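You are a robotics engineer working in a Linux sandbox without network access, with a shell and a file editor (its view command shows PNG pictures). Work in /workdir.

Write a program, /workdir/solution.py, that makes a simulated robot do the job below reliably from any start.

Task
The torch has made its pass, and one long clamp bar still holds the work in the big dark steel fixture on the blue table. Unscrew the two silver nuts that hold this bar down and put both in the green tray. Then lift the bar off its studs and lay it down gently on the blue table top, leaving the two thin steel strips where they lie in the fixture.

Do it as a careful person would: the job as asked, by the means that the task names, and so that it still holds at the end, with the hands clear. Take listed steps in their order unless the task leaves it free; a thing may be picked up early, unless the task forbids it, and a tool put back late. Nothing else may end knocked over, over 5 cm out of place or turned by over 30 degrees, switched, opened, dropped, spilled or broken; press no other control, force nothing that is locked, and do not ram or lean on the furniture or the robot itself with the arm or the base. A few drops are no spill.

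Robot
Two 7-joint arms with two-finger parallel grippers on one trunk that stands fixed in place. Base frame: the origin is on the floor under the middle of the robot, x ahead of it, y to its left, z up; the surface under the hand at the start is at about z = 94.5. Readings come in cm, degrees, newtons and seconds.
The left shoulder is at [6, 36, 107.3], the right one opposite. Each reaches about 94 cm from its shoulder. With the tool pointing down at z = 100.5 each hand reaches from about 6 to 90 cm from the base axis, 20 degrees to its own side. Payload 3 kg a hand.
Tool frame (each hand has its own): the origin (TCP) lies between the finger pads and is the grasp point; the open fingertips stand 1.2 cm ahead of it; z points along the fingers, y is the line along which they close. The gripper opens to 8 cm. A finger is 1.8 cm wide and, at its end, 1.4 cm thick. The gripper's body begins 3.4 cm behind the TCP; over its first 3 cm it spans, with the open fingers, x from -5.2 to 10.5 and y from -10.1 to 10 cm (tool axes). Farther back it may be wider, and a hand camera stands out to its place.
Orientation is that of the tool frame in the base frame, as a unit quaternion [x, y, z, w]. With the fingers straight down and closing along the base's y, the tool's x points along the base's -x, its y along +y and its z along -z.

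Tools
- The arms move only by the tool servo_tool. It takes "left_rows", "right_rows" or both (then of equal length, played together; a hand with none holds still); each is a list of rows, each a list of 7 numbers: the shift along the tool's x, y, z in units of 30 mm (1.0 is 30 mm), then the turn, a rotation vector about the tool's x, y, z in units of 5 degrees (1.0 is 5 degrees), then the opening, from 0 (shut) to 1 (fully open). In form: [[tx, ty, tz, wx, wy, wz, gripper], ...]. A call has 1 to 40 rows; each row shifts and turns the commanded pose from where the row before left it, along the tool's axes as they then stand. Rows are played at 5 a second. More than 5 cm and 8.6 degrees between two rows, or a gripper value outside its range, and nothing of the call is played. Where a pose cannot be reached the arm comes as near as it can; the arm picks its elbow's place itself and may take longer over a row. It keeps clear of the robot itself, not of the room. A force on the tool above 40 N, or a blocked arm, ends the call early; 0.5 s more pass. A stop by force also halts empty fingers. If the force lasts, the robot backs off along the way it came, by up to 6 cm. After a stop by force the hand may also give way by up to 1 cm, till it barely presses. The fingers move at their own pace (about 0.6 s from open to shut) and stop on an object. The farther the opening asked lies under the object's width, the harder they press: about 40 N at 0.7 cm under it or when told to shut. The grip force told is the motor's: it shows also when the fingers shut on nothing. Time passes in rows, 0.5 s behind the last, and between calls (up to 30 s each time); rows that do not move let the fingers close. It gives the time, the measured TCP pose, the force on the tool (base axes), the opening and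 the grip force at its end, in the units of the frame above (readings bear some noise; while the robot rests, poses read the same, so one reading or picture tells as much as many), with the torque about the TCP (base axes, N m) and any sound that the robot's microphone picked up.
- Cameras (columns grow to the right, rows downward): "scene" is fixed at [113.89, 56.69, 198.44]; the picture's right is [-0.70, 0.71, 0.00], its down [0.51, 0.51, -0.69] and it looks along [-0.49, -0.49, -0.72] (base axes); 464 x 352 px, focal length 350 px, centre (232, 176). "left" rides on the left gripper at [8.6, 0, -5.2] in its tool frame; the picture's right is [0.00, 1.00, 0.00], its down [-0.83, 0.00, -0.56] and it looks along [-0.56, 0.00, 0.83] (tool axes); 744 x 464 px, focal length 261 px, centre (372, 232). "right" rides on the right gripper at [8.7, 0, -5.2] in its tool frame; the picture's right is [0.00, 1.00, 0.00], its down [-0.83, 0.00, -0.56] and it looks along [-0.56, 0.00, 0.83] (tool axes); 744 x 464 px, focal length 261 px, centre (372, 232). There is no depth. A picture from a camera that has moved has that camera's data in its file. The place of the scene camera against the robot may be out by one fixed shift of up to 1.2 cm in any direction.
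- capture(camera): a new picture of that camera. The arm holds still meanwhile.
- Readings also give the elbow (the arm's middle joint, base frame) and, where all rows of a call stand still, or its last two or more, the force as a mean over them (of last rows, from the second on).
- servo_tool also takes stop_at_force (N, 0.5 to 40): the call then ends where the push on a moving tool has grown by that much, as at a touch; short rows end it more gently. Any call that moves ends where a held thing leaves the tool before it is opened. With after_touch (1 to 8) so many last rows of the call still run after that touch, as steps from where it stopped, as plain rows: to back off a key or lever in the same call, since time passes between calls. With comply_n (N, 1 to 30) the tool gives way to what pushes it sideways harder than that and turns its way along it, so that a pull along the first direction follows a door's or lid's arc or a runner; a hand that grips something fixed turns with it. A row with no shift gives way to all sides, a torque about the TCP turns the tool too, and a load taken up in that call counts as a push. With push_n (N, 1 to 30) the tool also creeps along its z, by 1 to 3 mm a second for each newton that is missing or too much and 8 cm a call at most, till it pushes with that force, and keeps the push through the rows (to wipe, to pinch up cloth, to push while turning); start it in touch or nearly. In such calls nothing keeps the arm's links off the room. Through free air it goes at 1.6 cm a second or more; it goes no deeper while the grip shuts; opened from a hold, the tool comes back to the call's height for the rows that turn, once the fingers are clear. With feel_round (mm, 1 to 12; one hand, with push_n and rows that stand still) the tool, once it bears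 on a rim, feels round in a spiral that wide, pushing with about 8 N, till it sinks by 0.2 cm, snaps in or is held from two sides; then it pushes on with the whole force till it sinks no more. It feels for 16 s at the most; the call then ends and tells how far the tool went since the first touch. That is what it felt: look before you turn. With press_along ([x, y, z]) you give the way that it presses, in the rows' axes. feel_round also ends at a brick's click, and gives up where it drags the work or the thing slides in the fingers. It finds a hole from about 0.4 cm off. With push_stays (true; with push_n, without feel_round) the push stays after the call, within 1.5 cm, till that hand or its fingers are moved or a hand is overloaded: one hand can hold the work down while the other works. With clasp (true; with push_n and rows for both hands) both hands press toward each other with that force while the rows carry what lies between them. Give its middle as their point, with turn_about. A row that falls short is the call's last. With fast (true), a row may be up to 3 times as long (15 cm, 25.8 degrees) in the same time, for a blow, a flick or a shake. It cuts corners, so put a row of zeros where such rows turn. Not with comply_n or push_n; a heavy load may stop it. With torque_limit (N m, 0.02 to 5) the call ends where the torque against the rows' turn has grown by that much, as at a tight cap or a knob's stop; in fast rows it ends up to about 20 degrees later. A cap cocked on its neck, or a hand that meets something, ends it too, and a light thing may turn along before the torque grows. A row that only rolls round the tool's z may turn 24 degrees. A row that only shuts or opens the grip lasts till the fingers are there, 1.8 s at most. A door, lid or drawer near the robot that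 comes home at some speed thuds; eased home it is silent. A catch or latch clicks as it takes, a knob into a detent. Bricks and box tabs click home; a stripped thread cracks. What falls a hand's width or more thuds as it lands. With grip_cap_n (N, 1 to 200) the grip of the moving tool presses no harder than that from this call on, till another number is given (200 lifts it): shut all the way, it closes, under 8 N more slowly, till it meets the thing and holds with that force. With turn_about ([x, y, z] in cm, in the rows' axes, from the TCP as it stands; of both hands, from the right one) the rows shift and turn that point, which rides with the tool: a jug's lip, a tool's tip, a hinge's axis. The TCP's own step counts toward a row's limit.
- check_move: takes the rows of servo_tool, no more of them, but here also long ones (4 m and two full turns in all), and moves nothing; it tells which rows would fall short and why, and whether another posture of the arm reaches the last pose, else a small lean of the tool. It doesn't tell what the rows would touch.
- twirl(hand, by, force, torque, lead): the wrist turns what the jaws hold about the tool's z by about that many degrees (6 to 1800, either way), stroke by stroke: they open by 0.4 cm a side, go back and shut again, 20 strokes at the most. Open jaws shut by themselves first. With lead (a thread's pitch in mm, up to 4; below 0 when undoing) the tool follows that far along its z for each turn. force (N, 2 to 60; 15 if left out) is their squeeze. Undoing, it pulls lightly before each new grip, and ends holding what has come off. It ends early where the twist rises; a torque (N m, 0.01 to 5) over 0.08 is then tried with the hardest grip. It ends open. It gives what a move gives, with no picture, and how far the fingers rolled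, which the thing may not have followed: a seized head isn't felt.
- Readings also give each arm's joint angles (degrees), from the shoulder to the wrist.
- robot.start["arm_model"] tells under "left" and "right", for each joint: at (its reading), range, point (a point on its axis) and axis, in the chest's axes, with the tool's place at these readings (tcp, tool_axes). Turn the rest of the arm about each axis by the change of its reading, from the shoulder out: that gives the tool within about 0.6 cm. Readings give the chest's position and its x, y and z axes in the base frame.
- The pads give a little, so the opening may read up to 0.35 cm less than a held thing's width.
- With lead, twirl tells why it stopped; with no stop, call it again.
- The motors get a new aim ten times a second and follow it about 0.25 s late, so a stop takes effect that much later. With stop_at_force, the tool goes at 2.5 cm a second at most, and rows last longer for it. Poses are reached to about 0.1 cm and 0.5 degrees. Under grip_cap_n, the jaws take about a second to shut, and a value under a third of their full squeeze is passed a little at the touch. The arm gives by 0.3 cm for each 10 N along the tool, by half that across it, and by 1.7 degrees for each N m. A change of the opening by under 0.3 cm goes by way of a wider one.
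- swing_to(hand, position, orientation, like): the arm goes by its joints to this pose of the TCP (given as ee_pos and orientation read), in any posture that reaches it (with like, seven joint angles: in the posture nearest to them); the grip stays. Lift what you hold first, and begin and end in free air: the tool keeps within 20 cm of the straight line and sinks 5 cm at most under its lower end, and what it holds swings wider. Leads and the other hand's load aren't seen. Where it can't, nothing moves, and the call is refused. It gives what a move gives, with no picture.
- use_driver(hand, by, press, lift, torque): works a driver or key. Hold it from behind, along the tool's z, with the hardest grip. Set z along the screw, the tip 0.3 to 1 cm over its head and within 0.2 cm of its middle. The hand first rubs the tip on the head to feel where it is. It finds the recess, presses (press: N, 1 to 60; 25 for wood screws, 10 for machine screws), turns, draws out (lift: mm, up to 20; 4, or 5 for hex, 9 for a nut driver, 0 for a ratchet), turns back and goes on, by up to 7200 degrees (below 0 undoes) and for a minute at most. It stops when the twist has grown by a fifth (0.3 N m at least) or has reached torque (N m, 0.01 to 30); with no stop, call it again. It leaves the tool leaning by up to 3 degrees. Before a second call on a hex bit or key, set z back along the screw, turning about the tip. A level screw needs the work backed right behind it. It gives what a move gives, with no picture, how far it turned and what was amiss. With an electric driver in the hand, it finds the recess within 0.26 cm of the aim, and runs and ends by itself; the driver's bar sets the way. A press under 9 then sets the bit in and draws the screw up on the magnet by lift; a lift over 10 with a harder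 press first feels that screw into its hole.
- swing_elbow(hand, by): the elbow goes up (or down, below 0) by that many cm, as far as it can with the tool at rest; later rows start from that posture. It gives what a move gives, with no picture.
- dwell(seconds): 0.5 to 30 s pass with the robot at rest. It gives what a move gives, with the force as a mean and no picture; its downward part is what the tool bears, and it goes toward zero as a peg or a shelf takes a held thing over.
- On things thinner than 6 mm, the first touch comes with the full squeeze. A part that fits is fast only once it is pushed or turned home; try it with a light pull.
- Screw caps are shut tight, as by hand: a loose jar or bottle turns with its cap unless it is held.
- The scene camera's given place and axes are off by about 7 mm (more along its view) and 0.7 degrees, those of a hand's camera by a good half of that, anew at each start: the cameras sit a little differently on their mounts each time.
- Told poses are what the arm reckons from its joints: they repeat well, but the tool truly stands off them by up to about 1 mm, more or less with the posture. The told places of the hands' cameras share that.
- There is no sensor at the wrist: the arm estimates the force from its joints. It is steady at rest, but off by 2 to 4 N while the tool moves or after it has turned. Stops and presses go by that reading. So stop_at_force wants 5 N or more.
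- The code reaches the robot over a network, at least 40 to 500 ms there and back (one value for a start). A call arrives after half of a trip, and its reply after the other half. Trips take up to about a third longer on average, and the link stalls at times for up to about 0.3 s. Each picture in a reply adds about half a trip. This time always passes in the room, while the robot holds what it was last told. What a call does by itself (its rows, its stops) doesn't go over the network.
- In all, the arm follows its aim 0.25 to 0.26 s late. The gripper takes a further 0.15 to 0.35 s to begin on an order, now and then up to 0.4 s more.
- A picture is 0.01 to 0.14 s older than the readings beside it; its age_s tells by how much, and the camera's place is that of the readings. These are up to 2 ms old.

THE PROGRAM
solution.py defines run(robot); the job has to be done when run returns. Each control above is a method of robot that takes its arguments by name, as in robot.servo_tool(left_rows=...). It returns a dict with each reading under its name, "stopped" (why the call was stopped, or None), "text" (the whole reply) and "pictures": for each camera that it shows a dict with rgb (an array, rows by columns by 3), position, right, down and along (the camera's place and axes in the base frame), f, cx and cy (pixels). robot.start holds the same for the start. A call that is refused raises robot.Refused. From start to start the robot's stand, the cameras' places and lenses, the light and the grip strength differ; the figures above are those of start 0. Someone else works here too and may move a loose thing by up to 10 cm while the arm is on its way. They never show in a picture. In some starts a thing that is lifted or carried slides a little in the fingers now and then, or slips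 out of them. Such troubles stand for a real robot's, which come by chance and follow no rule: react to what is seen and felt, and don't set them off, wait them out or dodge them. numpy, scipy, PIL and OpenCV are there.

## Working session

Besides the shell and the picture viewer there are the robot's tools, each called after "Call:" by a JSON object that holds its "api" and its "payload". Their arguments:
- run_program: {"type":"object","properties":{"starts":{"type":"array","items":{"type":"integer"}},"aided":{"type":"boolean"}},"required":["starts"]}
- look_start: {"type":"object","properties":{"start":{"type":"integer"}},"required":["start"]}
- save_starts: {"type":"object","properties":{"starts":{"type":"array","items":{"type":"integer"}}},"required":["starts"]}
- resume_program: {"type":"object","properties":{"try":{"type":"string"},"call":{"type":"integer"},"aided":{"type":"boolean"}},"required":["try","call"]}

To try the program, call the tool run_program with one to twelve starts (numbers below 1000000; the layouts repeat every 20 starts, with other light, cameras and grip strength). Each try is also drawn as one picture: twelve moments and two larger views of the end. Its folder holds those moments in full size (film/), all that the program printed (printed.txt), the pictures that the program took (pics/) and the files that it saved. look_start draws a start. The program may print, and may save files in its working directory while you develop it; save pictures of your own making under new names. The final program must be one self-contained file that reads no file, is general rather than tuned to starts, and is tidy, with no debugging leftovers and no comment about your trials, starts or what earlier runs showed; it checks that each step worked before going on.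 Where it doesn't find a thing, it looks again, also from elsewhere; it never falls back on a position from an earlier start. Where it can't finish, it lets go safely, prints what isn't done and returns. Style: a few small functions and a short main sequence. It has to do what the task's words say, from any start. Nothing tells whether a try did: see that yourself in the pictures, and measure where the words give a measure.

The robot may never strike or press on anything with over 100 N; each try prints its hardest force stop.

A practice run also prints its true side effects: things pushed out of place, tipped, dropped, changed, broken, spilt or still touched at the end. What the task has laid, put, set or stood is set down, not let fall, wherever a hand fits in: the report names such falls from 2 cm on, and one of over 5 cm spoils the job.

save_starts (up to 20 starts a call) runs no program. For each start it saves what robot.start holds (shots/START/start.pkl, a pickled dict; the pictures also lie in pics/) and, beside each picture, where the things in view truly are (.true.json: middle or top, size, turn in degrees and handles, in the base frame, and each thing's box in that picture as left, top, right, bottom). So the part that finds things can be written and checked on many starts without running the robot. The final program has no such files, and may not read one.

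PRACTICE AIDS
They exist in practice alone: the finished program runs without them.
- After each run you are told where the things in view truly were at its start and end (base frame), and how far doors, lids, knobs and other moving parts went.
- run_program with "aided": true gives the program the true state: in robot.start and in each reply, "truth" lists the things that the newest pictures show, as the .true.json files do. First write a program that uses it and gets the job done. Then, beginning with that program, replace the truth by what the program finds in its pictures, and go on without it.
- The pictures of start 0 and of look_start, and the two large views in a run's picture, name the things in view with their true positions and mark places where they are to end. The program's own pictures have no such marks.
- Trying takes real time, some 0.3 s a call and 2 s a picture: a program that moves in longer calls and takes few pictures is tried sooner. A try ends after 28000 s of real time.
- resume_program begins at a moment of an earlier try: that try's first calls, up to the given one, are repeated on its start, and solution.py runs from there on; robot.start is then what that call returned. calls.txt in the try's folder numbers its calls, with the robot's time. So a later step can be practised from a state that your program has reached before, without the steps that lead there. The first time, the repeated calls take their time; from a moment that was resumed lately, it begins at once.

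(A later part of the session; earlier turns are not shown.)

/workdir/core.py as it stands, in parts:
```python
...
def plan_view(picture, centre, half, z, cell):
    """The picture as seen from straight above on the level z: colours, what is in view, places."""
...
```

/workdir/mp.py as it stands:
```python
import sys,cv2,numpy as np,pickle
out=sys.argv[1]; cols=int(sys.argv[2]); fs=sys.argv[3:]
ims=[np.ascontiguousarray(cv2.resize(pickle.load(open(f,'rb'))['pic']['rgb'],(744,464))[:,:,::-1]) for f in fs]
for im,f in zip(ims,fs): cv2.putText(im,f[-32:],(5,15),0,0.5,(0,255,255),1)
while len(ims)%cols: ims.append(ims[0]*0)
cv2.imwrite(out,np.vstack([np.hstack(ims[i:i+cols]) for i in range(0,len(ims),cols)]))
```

View /workdir/start0/pics/000_scene.png

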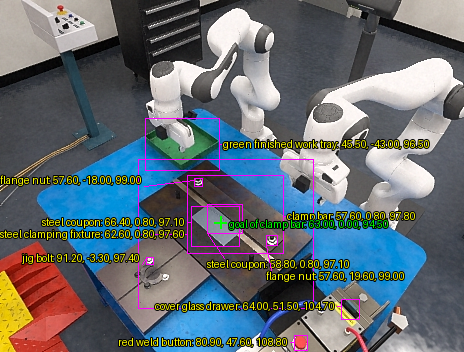

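```bash
cd /workdir && grep -n "cap\|##" runs/007_start12/log.txt | cut -c1-200 | head -60; python mp.py m0.png 2 runs/007_start5/cap1{0,1,2,3}*_right.pkl | head; ls runs/007_start5
```

```text
5:3 cap left [('clamp b', [57.6, 0.8, 97.8], -90.0, 0), ('flange ', [57.6, 19.6, 99.0], -90.0, 0), ('flange ', [57.6, -18.0, 99.0], -90.0, 0), ('green f', [45.5, -43.0, 96.5], -90.0, 0)]
6:4 cap right [('clamp b', [57.6, 0.8, 97.8], -90.0, 0), ('flange ', [57.6, 19.6, 99.0], -90.0, 0), ('flange ', [57.6, -18.0, 99.0], -90.0, 0), ('green f', [45.5, -43.0, 96.5], -90.0, 0)]
11:7 cap left [('clamp b', [57.6, 0.8, 97.8], -90.0, 0), ('flange ', [57.6, -18.0, 99.0], -90.0, 0), ('flange ', [57.6, 19.6, 99.0], -90.0, 0), ('green f', [45.5, -43.0, 96.5], -90.0, 0)]
12:8 cap right [('clamp b', [57.6, 0.8, 97.8], -90.0, 0), ('flange ', [57.6, -18.0, 99.0], -90.0, 0), ('flange ', [57.6, 19.6, 99.0], -90.0, 0), ('green f', [45.5, -43.0, 96.5], -90.0, 0)]
15:10 cap left [('clamp b', [57.6, 0.8, 97.8], -90.0, 0), ('flange ', [57.6, -18.0, 99.0], -90.0, 0), ('flange ', [57.6, 19.6, 99.0], -90.0, 0), ('green f', [45.5, -43.0, 96.5], -90.0, 0)]
16:11 cap right [('clamp b', [57.6, 0.8, 97.8], -90.0, 0), ('flange ', [57.6, -18.0, 99.0], -90.0, 0), ('flange ', [57.6, 19.6, 99.0], -90.0, 0), ('green f', [45.5, -43.0, 96.5], -90.0, 0)]
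19:13 cap left [('clamp b', [57.6, 0.8, 97.8], -90.0, 0), ('flange ', [57.6, 19.6, 99.0], -90.0, 0), ('flange ', [57.6, -18.0, 99.0], -90.0, 0), ('green f', [45.5, -43.0, 96.5], -90.0, 0)]
20:14 cap right [('clamp b', [57.6, 0.8, 97.8], -90.0, 0), ('flange ', [57.6, 19.6, 99.0], -90.0, 0), ('flange ', [57.6, -18.0, 99.0], -90.0, 0), ('green f', [45.5, -43.0, 96.5], -90.0, 0)]
110:64 cap left [('clamp b', [57.6, 0.8, 97.8], -90.0, 0), ('flange ', [57.6, 19.6, 101.3], 31.0, 0), ('flange ', [55.7, -13.7, 99.0], -149.0, 0), ('green f', [45.5, -43.0, 96.5], -90.0, 0)]
111:65 cap right [('clamp b', [57.6, 0.8, 97.8], -90.0, 0), ('flange ', [57.6, 19.6, 101.3], 31.0, 0), ('flange ', [55.7, -13.7, 99.0], -149.0, 0), ('green f', [45.5, -43.0, 96.5], -90.0, 0)]
116:68 cap left [('clamp b', [57.6, 0.8, 97.8], -90.0, 0), ('flange ', [57.6, 19.6, 101.3], 31.0, 0), ('flange ', [55.7, -13.7, 99.0], -149.0, 0), ('green f', [45.5, -43.0, 96.5], -90.0, 0)]
117:69 cap right [('clamp b', [57.6, 0.8, 97.8], -90.0, 0), ('flange ', [57.6, 19.6, 101.3], 31.0, 0), ('flange ', [55.7, -13.7, 99.0], -149.0, 0), ('green f', [45.5, -43.0, 96.5], -90.0, 0)]
118:## drop 0 [ 57.04257969 -13.81723235] {'name': 'flange nut', 'centre': [55.7, -13.7, 99.0], 'size': [2.9, 3.4, 1.5], 'yaw': -149.0, 'tilt': 0, 'foot_top_z': [98.3, 99.8]}
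120:71 cap right [('clamp b', [57.6, 0.8, 97.8], -90.0, 0), ('flange ', [55.7, -13.7, 99.0], -149.0, 0), ('flange ', [57.6, 19.6, 101.3], 31.0, 0), ('green f', [45.5, -43.0, 96.5], -90.0, 0)]
127:## pick 0 False 0.0
134:## pick 90 True 2.68
144:91 cap left [('clamp b', [57.6, 0.8, 97.8], -90.0, 0), ('flange ', [52.9, -15.2, 98.5], -135.0, 29), ('flange ', [57.6, 19.6, 101.3], 31.0, 0), ('green f', [45.5, -43.0, 96.5], -90.0, 0)]
145:92 cap right [('clamp b', [57.6, 0.8, 97.8], -90.0, 0), ('flange ', [52.9, -15.2, 98.5], -135.0, 29), ('flange ', [57.6, 19.6, 101.3], 31.0, 0), ('green f', [45.5, -43.0, 96.5], -90.0, 0)]
150:95 cap left [('clamp b', [57.6, 0.8, 97.8], -90.0, 0), ('flange ', [57.6, 19.6, 101.3], 31.0, 0), ('flange ', [52.9, -15.2, 98.5], -135.0, 29), ('green f', [45.5, -43.0, 96.5], -90.0, 0)]
151:96 cap right [('clamp b', [57.6, 0.8, 97.8], -90.0, 0), ('flange ', [57.6, 19.6, 101.3], 31.0, 0), ('flange ', [52.9, -15.2, 98.5], -135.0, 29), ('green f', [45.5, -43.0, 96.5], -90.0, 0)]
152:## drop 1 [ 54.39868508 -17.64893651] {'name': 'flange nut', 'centre': [52.9, -15.2, 98.5], 'size': [2.9, 3.4, 1.5], 'yaw': -135.0, 'tilt': 29, 'foot_top_z': [96.7, 100.2]}
154:98 cap right [('clamp b', [57.6, 0.8, 97.8], -90.0, 0), ('flange ', [52.9, -15.2, 98.5], -135.0, 29), ('flange ', [57.6, 19.6, 101.3], 31.0, 0), ('green f', [45.5, -43.0, 96.5], -90.0, 0)]
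161:## pick 0 True 2.89
170:111 cap left [('clamp b', [57.6, 0.8, 97.8], -90.0, 0), ('flange ', [40.7, -16.5, 95.8], -2.0, 102), ('flange ', [57.6, 19.6, 101.3], 31.0, 0), ('green f', [45.5, -43.0, 96.5], -90.0, 0)]
171:112 cap right [('clamp b', [57.6, 0.8, 97.8], -90.0, 0), ('flange ', [40.7, -16.5, 95.8], -2.0, 102), ('flange ', [57.6, 19.6, 101.3], 31.0, 0), ('green f', [45.5, -43.0, 96.5], -90.0, 0)]
176:115 cap left [('clamp b', [57.6, 0.8, 97.8], -90.0, 0), ('flange ', [57.6, 19.6, 101.3], 31.0, 0), ('flange ', [40.7, -16.5, 95.8], -2.0, 102), ('green f', [45.5, -43.0, 96.5], -90.0, 0)]
177:116 cap right [('clamp b', [57.6, 0.8, 97.8], -90.0, 0), ('flange ', [57.6, 19.6, 101.3], 31.0, 0), ('flange ', [40.7, -16.5, 95.8], -2.0, 102), ('green f', [45.5, -43.0, 96.5], -90.0, 0)]
178:## drop 2 [ 48.05127843 -18.08262932] {'name': 'flange nut', 'centre': [40.7, -16.5, 95.8], 'size': [2.9, 3.4, 1.5], 'yaw': -2.0, 'tilt': 102, 'foot_top_z': [93.5, 98.1]}
180:118 cap right [('clamp b', [57.6, 0.8, 97.8], -90.0, 0), ('flange ', [40.7, -16.5, 95.8], -2.0, 102), ('flange ', [57.6, 19.6, 101.3], 31.0, 0), ('green f', [45.5, -43.0, 96.5], -90.0, 0)]
187:## pick 0 True 1.46
197:132 cap left [('clamp b', [57.6, 0.8, 97.8], -90.0, 0), ('flange ', [37.9, -14.9, 95.8], -33.0, 102), ('flange ', [57.6, 19.6, 101.3], 31.0, 0), ('green f', [45.5, -43.0, 96.5], -90.0, 0)]
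198:133 cap right [('clamp b', [57.6, 0.8, 97.8], -90.0, 0), ('flange ', [37.9, -14.9, 95.8], -33.0, 102), ('flange ', [57.6, 19.6, 101.3], 31.0, 0), ('green f', [45.5, -43.0, 96.5], -90.0, 0)]
203:136 cap left [('clamp b', [57.6, 0.8, 97.8], -90.0, 0), ('flange ', [57.6, 19.6, 101.3], 31.0, 0), ('flange ', [37.9, -14.9, 95.8], -33.0, 102), ('green f', [45.5, -43.0, 96.5], -90.0, 0)]
204:137 cap right [('clamp b', [57.6, 0.8, 97.8], -90.0, 0), ('flange ', [57.6, 19.6, 101.3], 31.0, 0), ('flange ', [37.9, -14.9, 95.8], -33.0, 102), ('green f', [45.5, -43.0, 96.5], -90.0, 0)]
205:## drop 3 [38.05463088 -6.65589201] {'name': 'flange nut', 'centre': [37.9, -14.9, 95.8], 'size': [2.9, 3.4, 1.5], 'yaw': -33.0, 'tilt': 102, 'foot_top_z': [93.5, 98.1]}
207:139 cap right [('clamp b', [57.6, 0.8, 97.8], -90.0, 0), ('flange ', [37.9, -14.9, 95.8], -33.0, 102), ('flange ', [57.6, 19.6, 101.3], 31.0, 0), ('green f', [45.5, -43.0, 96.5], -90.0, 0)]
214:## pick 0 True 1.46
223:152 cap left [('clamp b', [57.6, 0.8, 97.8], -90.0, 0), ('flange ', [39.7, -25.3, 95.8], -6.0, 102), ('flange ', [57.6, 19.6, 101.3], 31.0, 0), ('green f', [45.5, -43.0, 96.5], -90.0, 0)]
224:153 cap right [('clamp b', [57.6, 0.8, 97.8], -90.0, 0), ('flange ', [39.7, -25.3, 95.8], -6.0, 102), ('flange ', [57.6, 19.6, 101.3], 31.0, 0), ('green f', [45.5, -43.0, 96.5], -90.0, 0)]
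229:156 cap left [('clamp b', [57.6, 0.8, 97.8], -90.0, 0), ('flange ', [57.6, 19.6, 101.3], 31.0, 0), ('flange ', [39.7, -25.3, 95.8], -6.0, 102), ('green f', [45.5, -43.0, 96.5], -90.0, 0)]
230:157 cap right [('clamp b', [57.6, 0.8, 97.8], -90.0, 0), ('flange ', [57.6, 19.6, 101.3], 31.0, 0), ('flange ', [39.7, -25.3, 95.8], -6.0, 102), ('green f', [45.5, -43.0, 96.5], -90.0, 0)]
231:## drop 4 [ 40.13951048 -24.41701077] {'name': 'flange nut', 'centre': [39.7, -25.3, 95.8], 'size': [2.9, 3.4, 1.5], 'yaw': -6.0, 'tilt': 102, 'foot_top_z': [93.5, 98.1]}
233:159 cap right [('clamp b', [57.6, 0.8, 97.8], -90.0, 0), ('flange ', [39.7, -25.3, 95.8], -6.0, 102), ('green f', [45.5, -43.0, 96.5], -90.0, 0), ('flange ', [57.6, 19.6, 101.3], 31.0, 0)]
240:## pick 0 True 1.44
250:173 cap left [('clamp b', [57.6, 0.8, 97.8], -90.0, 0), ('flange ', [42.3, -33.4, 95.6], -35.0, 180), ('flange ', [57.6, 19.6, 101.3], 31.0, 0), ('green f', [45.5, -43.1, 96.5], -90.0, 0)]
251:174 cap right [('clamp b', [57.6, 0.8, 97.8], -90.0, 0), ('flange ', [42.3, -33.4, 95.6], -35.0, 180), ('flange ', [57.6, 19.6, 101.3], 31.0, 0), ('green f', [45.5, -43.1, 96.5], -90.0, 0)]
256:177 cap left [('clamp b', [57.6, 0.8, 97.8], -90.0, 0), ('flange ', [57.6, 19.6, 101.3], 31.0, 0), ('flange ', [42.3, -33.4, 95.6], -35.0, 180), ('green f', [45.5, -43.1, 96.5], -90.0, 0)]
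257:178 cap right [('clamp b', [57.6, 0.8, 97.8], -90.0, 0), ('flange ', [57.6, 19.6, 101.3], 31.0, 0), ('flange ', [42.3, -33.4, 95.6], -35.0, 180), ('green f', [45.5, -43.1, 96.5], -90.0, 0)]
258:## drop 5 [ 40.48272796 -33.15563664] {'name': 'flange nut', 'centre': [42.3, -33.4, 95.6], 'size': [2.9, 3.4, 1.5], 'yaw': -35.0, 'tilt': 180, 'foot_top_z': [94.9, 96.4]}
260:180 cap right [('clamp b', [57.6, 0.8, 97.8], -90.0, 0), ('flange ', [42.3, -33.4, 95.6], -35.0, 180), ('green f', [45.5, -43.1, 96.5], -90.0, 0), ('flange ', [57.6, 19.6, 101.3], 31.0, 0)]
267:## pick 0 False 0.0
274:## pick 90 True 3.38
283:199 cap left [('clamp b', [57.6, 0.8, 97.8], -90.0, 0), ('flange ', [57.6, 19.6, 101.3], 31.0, 0), ('flange ', [36.9, -35.3, 95.6], -94.0, 180), ('green f', [45.6, -43.2, 96.5], -90.0, 0)]
284:200 cap right [('clamp b', [57.6, 0.8, 97.8], -90.0, 0), ('flange ', [57.6, 19.6, 101.3], 31.0, 0), ('flange ', [36.9, -35.3, 95.6], -94.0, 180), ('green f', [45.6, -43.2, 96.5], -90.0, 0)]
300:214 cap left [('clamp b', [57.6, 0.8, 97.8], -90.0, 0), ('flange ', [36.9, -35.3, 95.6], -94.0, 180), ('flange ', [34.5, 38.1, 95.2], -150.0, 0), ('green f', [45.6, -43.2, 96.5], -90.0, 0)]
301:215 cap right [('clamp b', [57.6, 0.8, 97.8], -90.0, 0), ('flange ', [36.9, -35.3, 95.6], -94.0, 180), ('flange ', [34.5, 38.1, 95.2], -150.0, 0), ('green f', [45.6, -43.2, 96.5], -90.0, 0)]
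320:## bar drop 1.9263721595560905 ('left', 'right') [{'name': 'clamp bar', 'centre': [54.3, 1.0, 100.2], 'size': [42.5, 7.0, 1.0], 'yaw': -90.0, 'tilt': 58, 'foot_top_z': [97.0, 103.5]}]
325:227 cap left [('clamp b', [54.7, 1.0, 99.6], -90.0, 40), ('flange ', [36.9, -35.3, 95.6], -94.0, 180), ('flange ', [34.5, 38.1, 95.2], -150.0, 0), ('green f', [45.6, -43.2, 96.5], -90.0, 0)]
326:228 cap right [('clamp b', [54.7, 1.0, 99.6], -90.0, 40), ('flange ', [34.5, 38.1, 95.2], -150.0, 0), ('green f', [45.6, -43.2, 96.5], -90.0, 0)]
331:231 cap left [('clamp b', [54.7, 1.0, 99.6], -90.0, 40), ('flange ', [34.5, 38.1, 95.2], -150.0, 0), ('green f', [45.6, -43.2, 96.5], -90.0, 0)]
calls.txt
cap003_left.pkl
cap004_right.pkl
cap007_left.pkl
cap008_right.pkl
cap010_left.pkl
cap011_right.pkl
cap013_left.pkl
cap014_right.pkl
cap064_left.pkl
cap065_right.pkl
cap068_left.pkl
cap069_right.pkl
cap071_right.pkl
cap085_left.pkl
cap086_right.pkl
cap089_left.pkl
cap090_right.pkl
cap092_right.pkl
cap105_left.pkl
cap106_right.pkl
cap109_left.pkl
cap110_right.pkl
cap112_right.pkl
cap126_left.pkl
cap127_right.pkl
cap130_left.pkl
cap131_right.pkl
cap133_right.pkl
cap146_left.pkl
cap147_right.pkl
cap150_left.pkl
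cap151_right.pkl
cap153_right.pkl
cap173_left.pkl
cap174_right.pkl
cap177_left.pkl
cap178_right.pkl
cap180_right.pkl
cap201_left.pkl
cap202_right.pkl
cap216_left.pkl
cap217_right.pkl
cap231_left.pkl
cap232_right.pkl
cap235_left.pkl
cap236_right.pkl
film
film.png
log.txt
pics
printed.txt
solution.py
```

```bash
cd /workdir && python mp.py m0.png 2 runs/007_start12/cap{112,116,118,174,180,098}_right.pkl
```

```text
(no output)
```

View /workdir/m0.png

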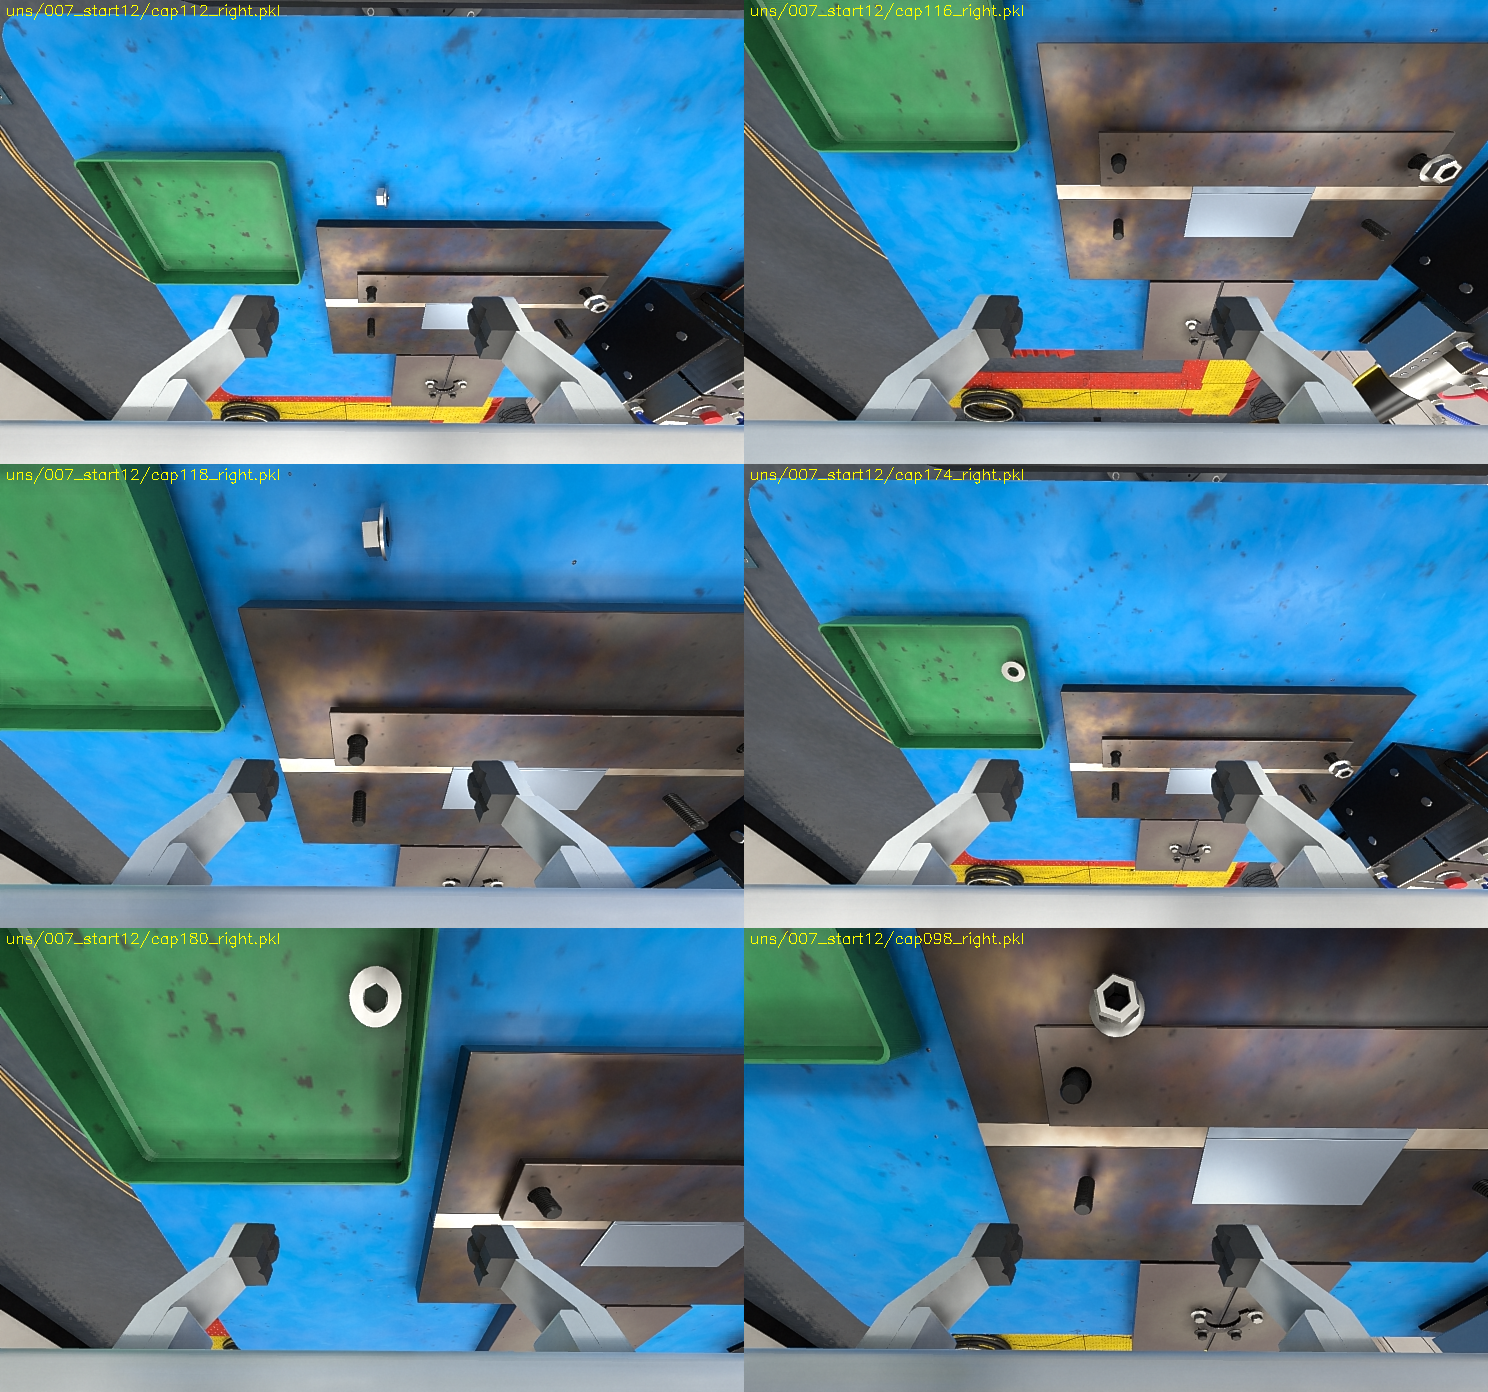

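```bash
cd /workdir && grep -n "cap\|## bar l" runs/007_start9/log.txt | tail -24 | cut -c1-100;  grep -n "cap\|## bar l" runs/007_start12/log.txt | tail -8 | cut -c1-100
```

```text
250:173 cap left [('clamp b', [57.6, 0.8, 97.8], -90.0, 0), ('flange ', [57.6, 19.6, 101.3], 31.0, 0
251:174 cap right [('clamp b', [57.6, 0.8, 97.8], -90.0, 0), ('flange ', [57.6, 19.6, 101.3], 31.0, 
256:177 cap left [('clamp b', [57.6, 0.8, 97.8], -90.0, 0), ('flange ', [57.6, 19.6, 101.3], 31.0, 0
257:178 cap right [('clamp b', [57.6, 0.8, 97.8], -90.0, 0), ('flange ', [57.6, 19.6, 101.3], 31.0, 
260:180 cap right [('clamp b', [57.6, 0.8, 97.8], -90.0, 0), ('flange ', [42.5, -35.3, 95.2], 151.0,
276:193 cap left [('clamp b', [57.6, 0.8, 97.8], -90.0, 0), ('flange ', [57.6, 19.6, 101.3], 31.0, 0
277:194 cap right [('clamp b', [57.6, 0.8, 97.8], -90.0, 0), ('flange ', [57.6, 19.6, 101.3], 31.0, 
293:208 cap left [('clamp b', [57.6, 0.8, 97.8], -90.0, 0), ('flange ', [34.8, 38.0, 95.2], -150.0, 
294:209 cap right [('clamp b', [57.6, 0.8, 97.8], -90.0, 0), ('flange ', [34.8, 38.0, 95.2], -150.0,
318:221 cap left [('clamp b', [53.1, 0.7, 97.7], -90.0, 3), ('flange ', [44.8, -42.5, 95.2], 150.0, 
319:222 cap right [('clamp b', [53.1, 0.7, 97.7], -90.0, 3), ('flange ', [34.8, 38.0, 95.2], -150.0,
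324:225 cap left [('clamp b', [53.1, 0.7, 97.7], -90.0, 3), ('flange ', [34.8, 38.0, 95.2], -150.0, 
325:226 cap right [('clamp b', [53.1, 0.7, 97.7], -90.0, 3), ('flange ', [34.8, 38.0, 95.2], -150.0,
326:## bar lies {'name': 'clamp bar', 'centre': [53.1, 0.7, 97.7], 'size': [42.5, 7.0, 1.0], 'yaw': 
350:238 cap left [('clamp b', [48.6, 0.7, 97.5], -90.0, 0), ('flange ', [44.8, -42.5, 95.2], 150.0, 
351:239 cap right [('clamp b', [48.6, 0.7, 97.5], -90.0, 0), ('flange ', [34.8, 38.0, 95.2], -150.0,
356:242 cap left [('clamp b', [48.6, 0.7, 97.5], -90.0, 0), ('flange ', [34.8, 38.0, 95.2], -150.0, 
357:243 cap right [('clamp b', [48.6, 0.7, 97.5], -90.0, 0), ('flange ', [34.8, 38.0, 95.2], -150.0,
358:## bar lies {'name': 'clamp bar', 'centre': [48.6, 0.7, 97.5], 'size': [42.5, 7.0, 1.0], 'yaw': 
381:256 cap left [('clamp b', [43.7, 0.7, 96.6], -90.0, 29), ('flange ', [44.8, -42.5, 95.2], 150.0,
382:257 cap right [('clamp b', [43.7, 0.7, 96.6], -90.0, 29), ('flange ', [34.8, 38.0, 95.2], -150.0
387:260 cap left [('clamp b', [43.7, 0.7, 96.6], -90.0, 29), ('flange ', [34.8, 38.0, 95.2], -150.0,
388:261 cap right [('clamp b', [43.7, 0.7, 96.6], -90.0, 29), ('flange ', [34.8, 38.0, 95.2], -150.0
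389:## bar lies {'name': 'clamp bar', 'centre': [43.7, 0.7, 96.6], 'size': [42.5, 7.0, 1.0], 'yaw': 
284:200 cap right [('clamp b', [57.6, 0.8, 97.8], -90.0, 0), ('flange ', [57.6, 19.6, 101.3], 31.0, 
300:214 cap left [('clamp b', [57.6, 0.8, 97.8], -90.0, 0), ('flange ', [36.9, -35.3, 95.6], -94.0, 
301:215 cap right [('clamp b', [57.6, 0.8, 97.8], -90.0, 0), ('flange ', [36.9, -35.3, 95.6], -94.0,
325:227 cap left [('clamp b', [54.7, 1.0, 99.6], -90.0, 40), ('flange ', [36.9, -35.3, 95.6], -94.0,
326:228 cap right [('clamp b', [54.7, 1.0, 99.6], -90.0, 40), ('flange ', [34.5, 38.1, 95.2], -150.0
331:231 cap left [('clamp b', [54.7, 1.0, 99.6], -90.0, 40), ('flange ', [34.5, 38.1, 95.2], -150.0,
332:232 cap right [('clamp b', [54.7, 1.0, 99.6], -90.0, 40), ('flange ', [36.9, -35.3, 95.6], -94.0
333:## bar lies {'name': 'clamp bar', 'centre': [54.7, 1.0, 99.6], 'size': [42.5, 7.0, 1.0], 'yaw': 
```

```bash
cd /workdir && python mp.py m0.png 2 runs/007_start9/cap{222,226,239,243,257,261}_right.pkl runs/007_start12/cap{228,232}_right.pkl
```

```text
(no output)
```

View /workdir/m0.png

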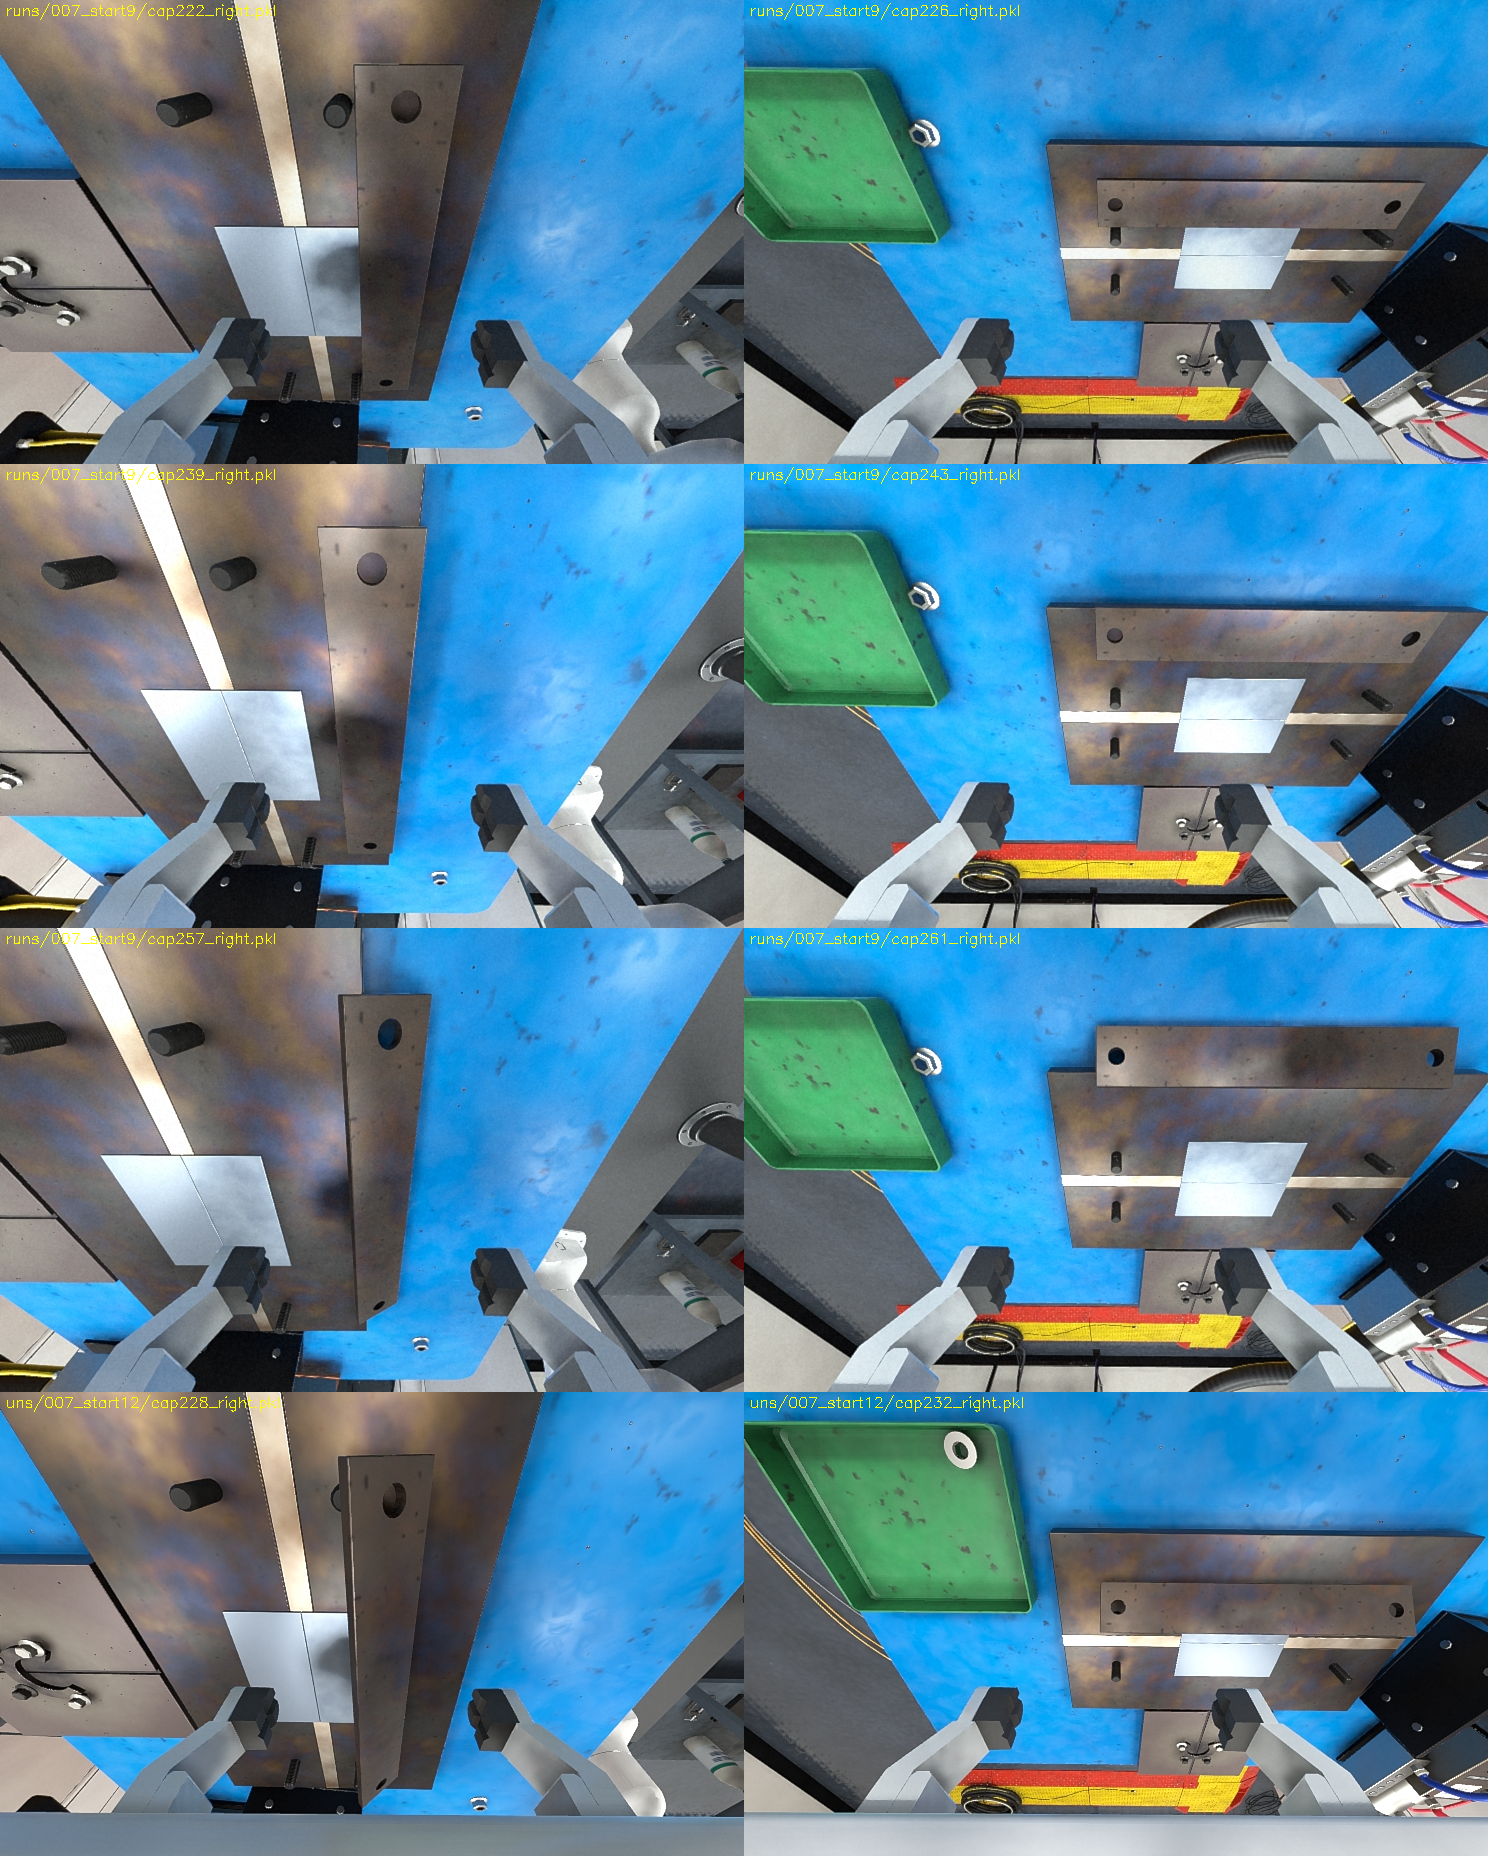

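```bash
cd /workdir && grep -n -B3 -A3 "left the tool" runs/005_start3/log.txt | cut -c1-260; cat > det3.py <<'EOF'
import pickle,glob,numpy as np,cv2,sys
from core import *
def view(picture,centre,half,z,cell,rows=290):
    p=dict(picture); p['rgb']=picture['rgb'][:rows]
    return plan_view(p,centre,half,z,cell)
def blobs(picture,centre,half,z=96.5,cell=0.15,L=5.5,R=1.5,thr=8):
    rgb,seen,places=view(picture,centre,half,z,cell)
    grey=cv2.GaussianBlur(rgb.min(2),(0,0),0.1/cell)
    n=round(L/cell)|1
    ground=np.max([cv2.morphologyEx(grey,cv2.MORPH_OPEN,np.ones(s)) for s in ((n,1),(1,n))],axis=0)
    k=round(R/cell)*2+1
    disc=cv2.getStructuringElement(cv2.MORPH_ELLIPSE,(k,k)).astype('f4'); disc/=disc.sum()
    score=cv2.filter2D((grey-ground)*seen,-1,disc)
    m=round(3/cell)*2+1
    peaks=(score==cv2.dilate(score,np.ones((m,m))))&(score>thr)
    return sorted(zip(score[peaks],places[peaks]),key=lambda o:-o[0])
if __name__=='__main__':
  T=[];F=[]
  for f in sorted(glob.glob('runs/00[57]_start*/cap*.pkl')):
    D=pickle.load(open(f,'rb')); p=D['pic']
    if not D['truth'] or p['position'][2]<114 or abs(p['right'][1])<0.99: continue
    nuts=[t for t in D['truth'] if t['name']=='flange nut']
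    c=blobs(p,p['position']+[15,0,0],30)
    kind='far' if p['position'][2]>125 else 'near'
    used=set()
    for t in nuts:
        q=np.array(t['centre']); r=q-p['position']; s=p['f']/(r@p['along']); u,v=p['cx']+s*(r@p['right']),p['cy']+s*(r@p['down'])
        g=p['position']+r*(96.5-p['position'][2])/r[2]
        d=[np.linalg.norm(x-g[:2]) for _,x in c]
        used|={i for i,e in enumerate(d) if e<3.5}
        if not(20<u<724 and 12<v<275 and abs(g[1]-p['position'][1])<28 and g[0]-p['position'][0]<42): continue
        i=int(np.argmin(d)) if d else None
        T.append((round(float(c[i][0])) if d and d[i]<3.5 else 0,kind,f[5:-4],t['centre'],t['tilt'],round(d[i],1) if d else None))
    for i,(s,x) in enumerate(c):
        if i not in used: F.append((round(float(s)),kind,f[5:-4],x.round(0).tolist()))
  print(len(T)); 
  for t in sorted(T)[:22]: print(t)
  print('false')
  for t in sorted(F,reverse=True)[:22]: print(t)
EOF
python det3.py
```

```text
71-62 servo r t842 [37.86, 0.74, 96.28] 0 F[-0.6, 0.5, 0.5] gap 5.5 0  
72-63 servo r t844 [37.88, 0.73, 96.27] 0 F[0.3, -0.1, 0.8] gap 2.32 41  
73-64 servo r t845 [37.9, 0.7, 100.9] 0 F[1.4, -0.8, -1.8] gap 2.32 40  
74:65 servo r t847 [41.56, -18.55, 100.91] 0 F[0.0, -1.2, 0.3] gap 0.0 31  stopped in row 9 (right hand): the held thing left the tool; the commanded pose is now the measured one
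75-66 servo l t849 [32.01, 24.01, 124.4] -0 F[0.8, -0.7, 0.5] gap 4.32 0  
76-66 servo r t849 [41.6, -18.48, 114.52] 0 F[0.4, -1.5, 0.2] gap 0.0 31  
77-67 servo l t851 [31.98, 17.97, 124.54] -0 F[1.6, -1.5, 0.6] gap 4.32 0  
170
(0, 'far', '005_start3/cap093_right', [38.2, -11.3, 95.3], 178, np.float64(7.3))
(34, 'far', '007_start5/cap174_right', [38.4, -27.1, 96.2], 102, np.float64(1.0))
(38, 'far', '007_start5/cap217_right', [38.4, -27.1, 96.2], 102, np.float64(0.6))
(39, 'far', '007_start5/cap236_right', [38.4, -27.1, 96.2], 102, np.float64(0.6))
(41, 'near', '005_start3/cap013_left', [57.6, 19.6, 99.0], 0, np.float64(0.4))
(41, 'near', '007_start5/cap133_right', [33.8, 1.9, 95.8], 102, np.float64(0.8))
(44, 'far', '007_start5/cap126_left', [33.8, 1.9, 95.8], 102, np.float64(0.4))
(45, 'far', '007_start5/cap202_right', [38.4, -27.1, 96.2], 102, np.float64(0.8))
(47, 'near', '007_start5/cap112_right', [43.8, -12.8, 95.8], 102, np.float64(1.0))
(48, 'far', '007_start5/cap110_right', [43.8, -12.8, 95.8], 102, np.float64(0.2))
(48, 'near', '007_start12/cap118_right', [40.7, -16.5, 95.8], 102, np.float64(0.7))
(51, 'near', '005_start6/cap013_left', [57.6, 19.6, 99.0], 0, np.float64(0.1))
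(51, 'near', '007_start12/cap013_left', [57.6, 19.6, 99.0], 0, np.float64(0.4))
(51, 'near', '007_start12/cap139_right', [37.9, -14.9, 95.8], 102, np.float64(1.0))
(52, 'near', '005_start2/cap013_left', [57.6, 24.6, 99.0], 0, np.float64(0.6))
(52, 'near', '007_start4/cap013_left', [52.6, 19.6, 99.0], 0, np.float64(0.7))
(53, 'near', '005_start1/cap013_left', [52.6, 19.6, 99.0], 0, np.float64(0.9))
(53, 'near', '007_start9/cap013_left', [57.6, 19.6, 99.0], 0, np.float64(0.6))
(54, 'near', '007_start4/cap014_right', [52.6, -18.0, 99.0], 0, np.float64(0.6))
(55, 'near', '007_start12/cap159_right', [39.7, -25.3, 95.8], 102, np.float64(0.3))
(56, 'far', '007_start5/cap127_right', [33.8, 1.9, 95.8], 102, np.float64(0.5))
(56, 'near', '005_start2/cap014_right', [57.6, -13.0, 99.0], 0, np.float64(0.2))
false
(51, 'near', '007_start5/cap013_left', [46.0, 32.0])
(48, 'near', '005_start6/cap010_left', [66.0, 45.0])
(47, 'near', '005_start2/cap010_left', [66.0, 50.0])
(46, 'near', '007_start5/cap010_left', [66.0, 48.0])
(46, 'near', '007_start5/cap010_left', [63.0, 29.0])
(46, 'near', '005_start3/cap010_left', [66.0, 46.0])
(45, 'near', '007_start9/cap010_left', [66.0, 43.0])
(45, 'near', '007_start5/cap010_left', [59.0, 31.0])
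(45, 'near', '007_start4/cap010_left', [61.0, 44.0])
(45, 'near', '007_start12/cap013_left', [47.0, 27.0])
(45, 'near', '007_start12/cap010_left', [66.0, 44.0])
(45, 'near', '005_start3/cap013_left', [47.0, 27.0])
(44, 'near', '007_start4/cap011_right', [65.0, -5.0])
(43, 'near', '007_start9/cap010_left', [59.0, 27.0])
(43, 'near', '007_start12/cap010_left', [58.0, 27.0])
(43, 'near', '005_start6/cap010_left', [63.0, 25.0])
(42, 'near', '007_start9/cap071_right', [56.0, -19.0])
(42, 'near', '007_start9/cap011_right', [70.0, -6.0])
(42, 'near', '007_start9/cap010_left', [63.0, 25.0])
(42, 'near', '007_start4/cap010_left', [58.0, 25.0])
(42, 'near', '005_start2/cap010_left', [63.0, 30.0])
(42, 'near', '005_start1/cap011_right', [65.0, -6.0])
```

```bash
cd /workdir && cat > e3.py <<'EOF'
from det3 import *
F=[];ims=[]
for f in sorted(glob.glob('runs/00[57]_start*/cap*.pkl')+glob.glob('runs/004_start*/look_*.pkl')):
    D=pickle.load(open(f,'rb')); p=D['pic']
    if not D['truth'] or p['position'][2]<125 or abs(p['right'][1])<0.99: continue
    nuts=[np.array(t['centre']) for t in D['truth'] if t['name']=='flange nut']
    G=[(p['position']+(q-p['position'])*(96.5-p['position'][2])/(q[2]-p['position'][2]))[:2] for q in nuts]
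    for s,x in blobs(p,p['position']+[13,0,0],22):
        if all(np.linalg.norm(x-g)>3.5 for g in G):
            F.append((round(float(s)),f[5:-4],x.round(0).tolist(),p))
F.sort(key=lambda t:-t[0])
for t in F[:40]: print(t[:3])
tiles=[]
for s,f,x,p in F[:40]:
    im=view(p,np.array(x),8,96.5,0.1)[0].astype('u1')[:,:,::-1].copy(); cv2.putText(im,str(s),(3,14),0,0.5,(0,255,255),1); tiles.append(im)
cv2.imwrite('m0.png',np.vstack([np.hstack(tiles[i:i+8]) for i in range(0,40,8)]))
EOF
python e3.py | head -24
```

```text
(42, '005_start1/cap003_left', [59.0, 24.0])
(41, '005_start1/cap099_left', [52.0, 8.0])
(40, '004_start12/look_left', [47.0, 27.0])
(39, '007_start4/cap003_left', [58.0, 24.0])
(37, '004_start1/look_right', [43.0, -25.0])
(37, '004_start3/look_left', [47.0, 27.0])
(36, '004_start4/look_right', [43.0, -25.0])
(36, '005_start2/cap007_left', [63.0, 16.0])
(35, '004_start5/look_left', [48.0, 31.0])
(35, '004_start9/look_left', [47.0, 27.0])
(35, '007_start9/cap157_right', [48.0, -25.0])
(34, '005_start6/cap008_right', [48.0, -25.0])
(34, '007_start5/cap089_left', [63.0, 16.0])
(34, '007_start5/cap109_left', [63.0, 16.0])
(34, '007_start9/cap008_right', [48.0, -24.0])
(34, '007_start9/cap069_right', [48.0, -24.0])
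(34, '007_start9/cap178_right', [48.0, -24.0])
(33, '004_start7/look_right', [43.0, -25.0])
(33, '005_start1/cap095_left', [59.0, 24.0])
(33, '007_start5/cap130_left', [63.0, 15.0])
(32, '005_start6/cap101_right', [48.0, -25.0])
(32, '007_start12/cap008_right', [48.0, -24.0])
(32, '007_start9/cap096_right', [48.0, -25.0])
(32, '007_start9/cap116_right', [48.0, -24.0])
```

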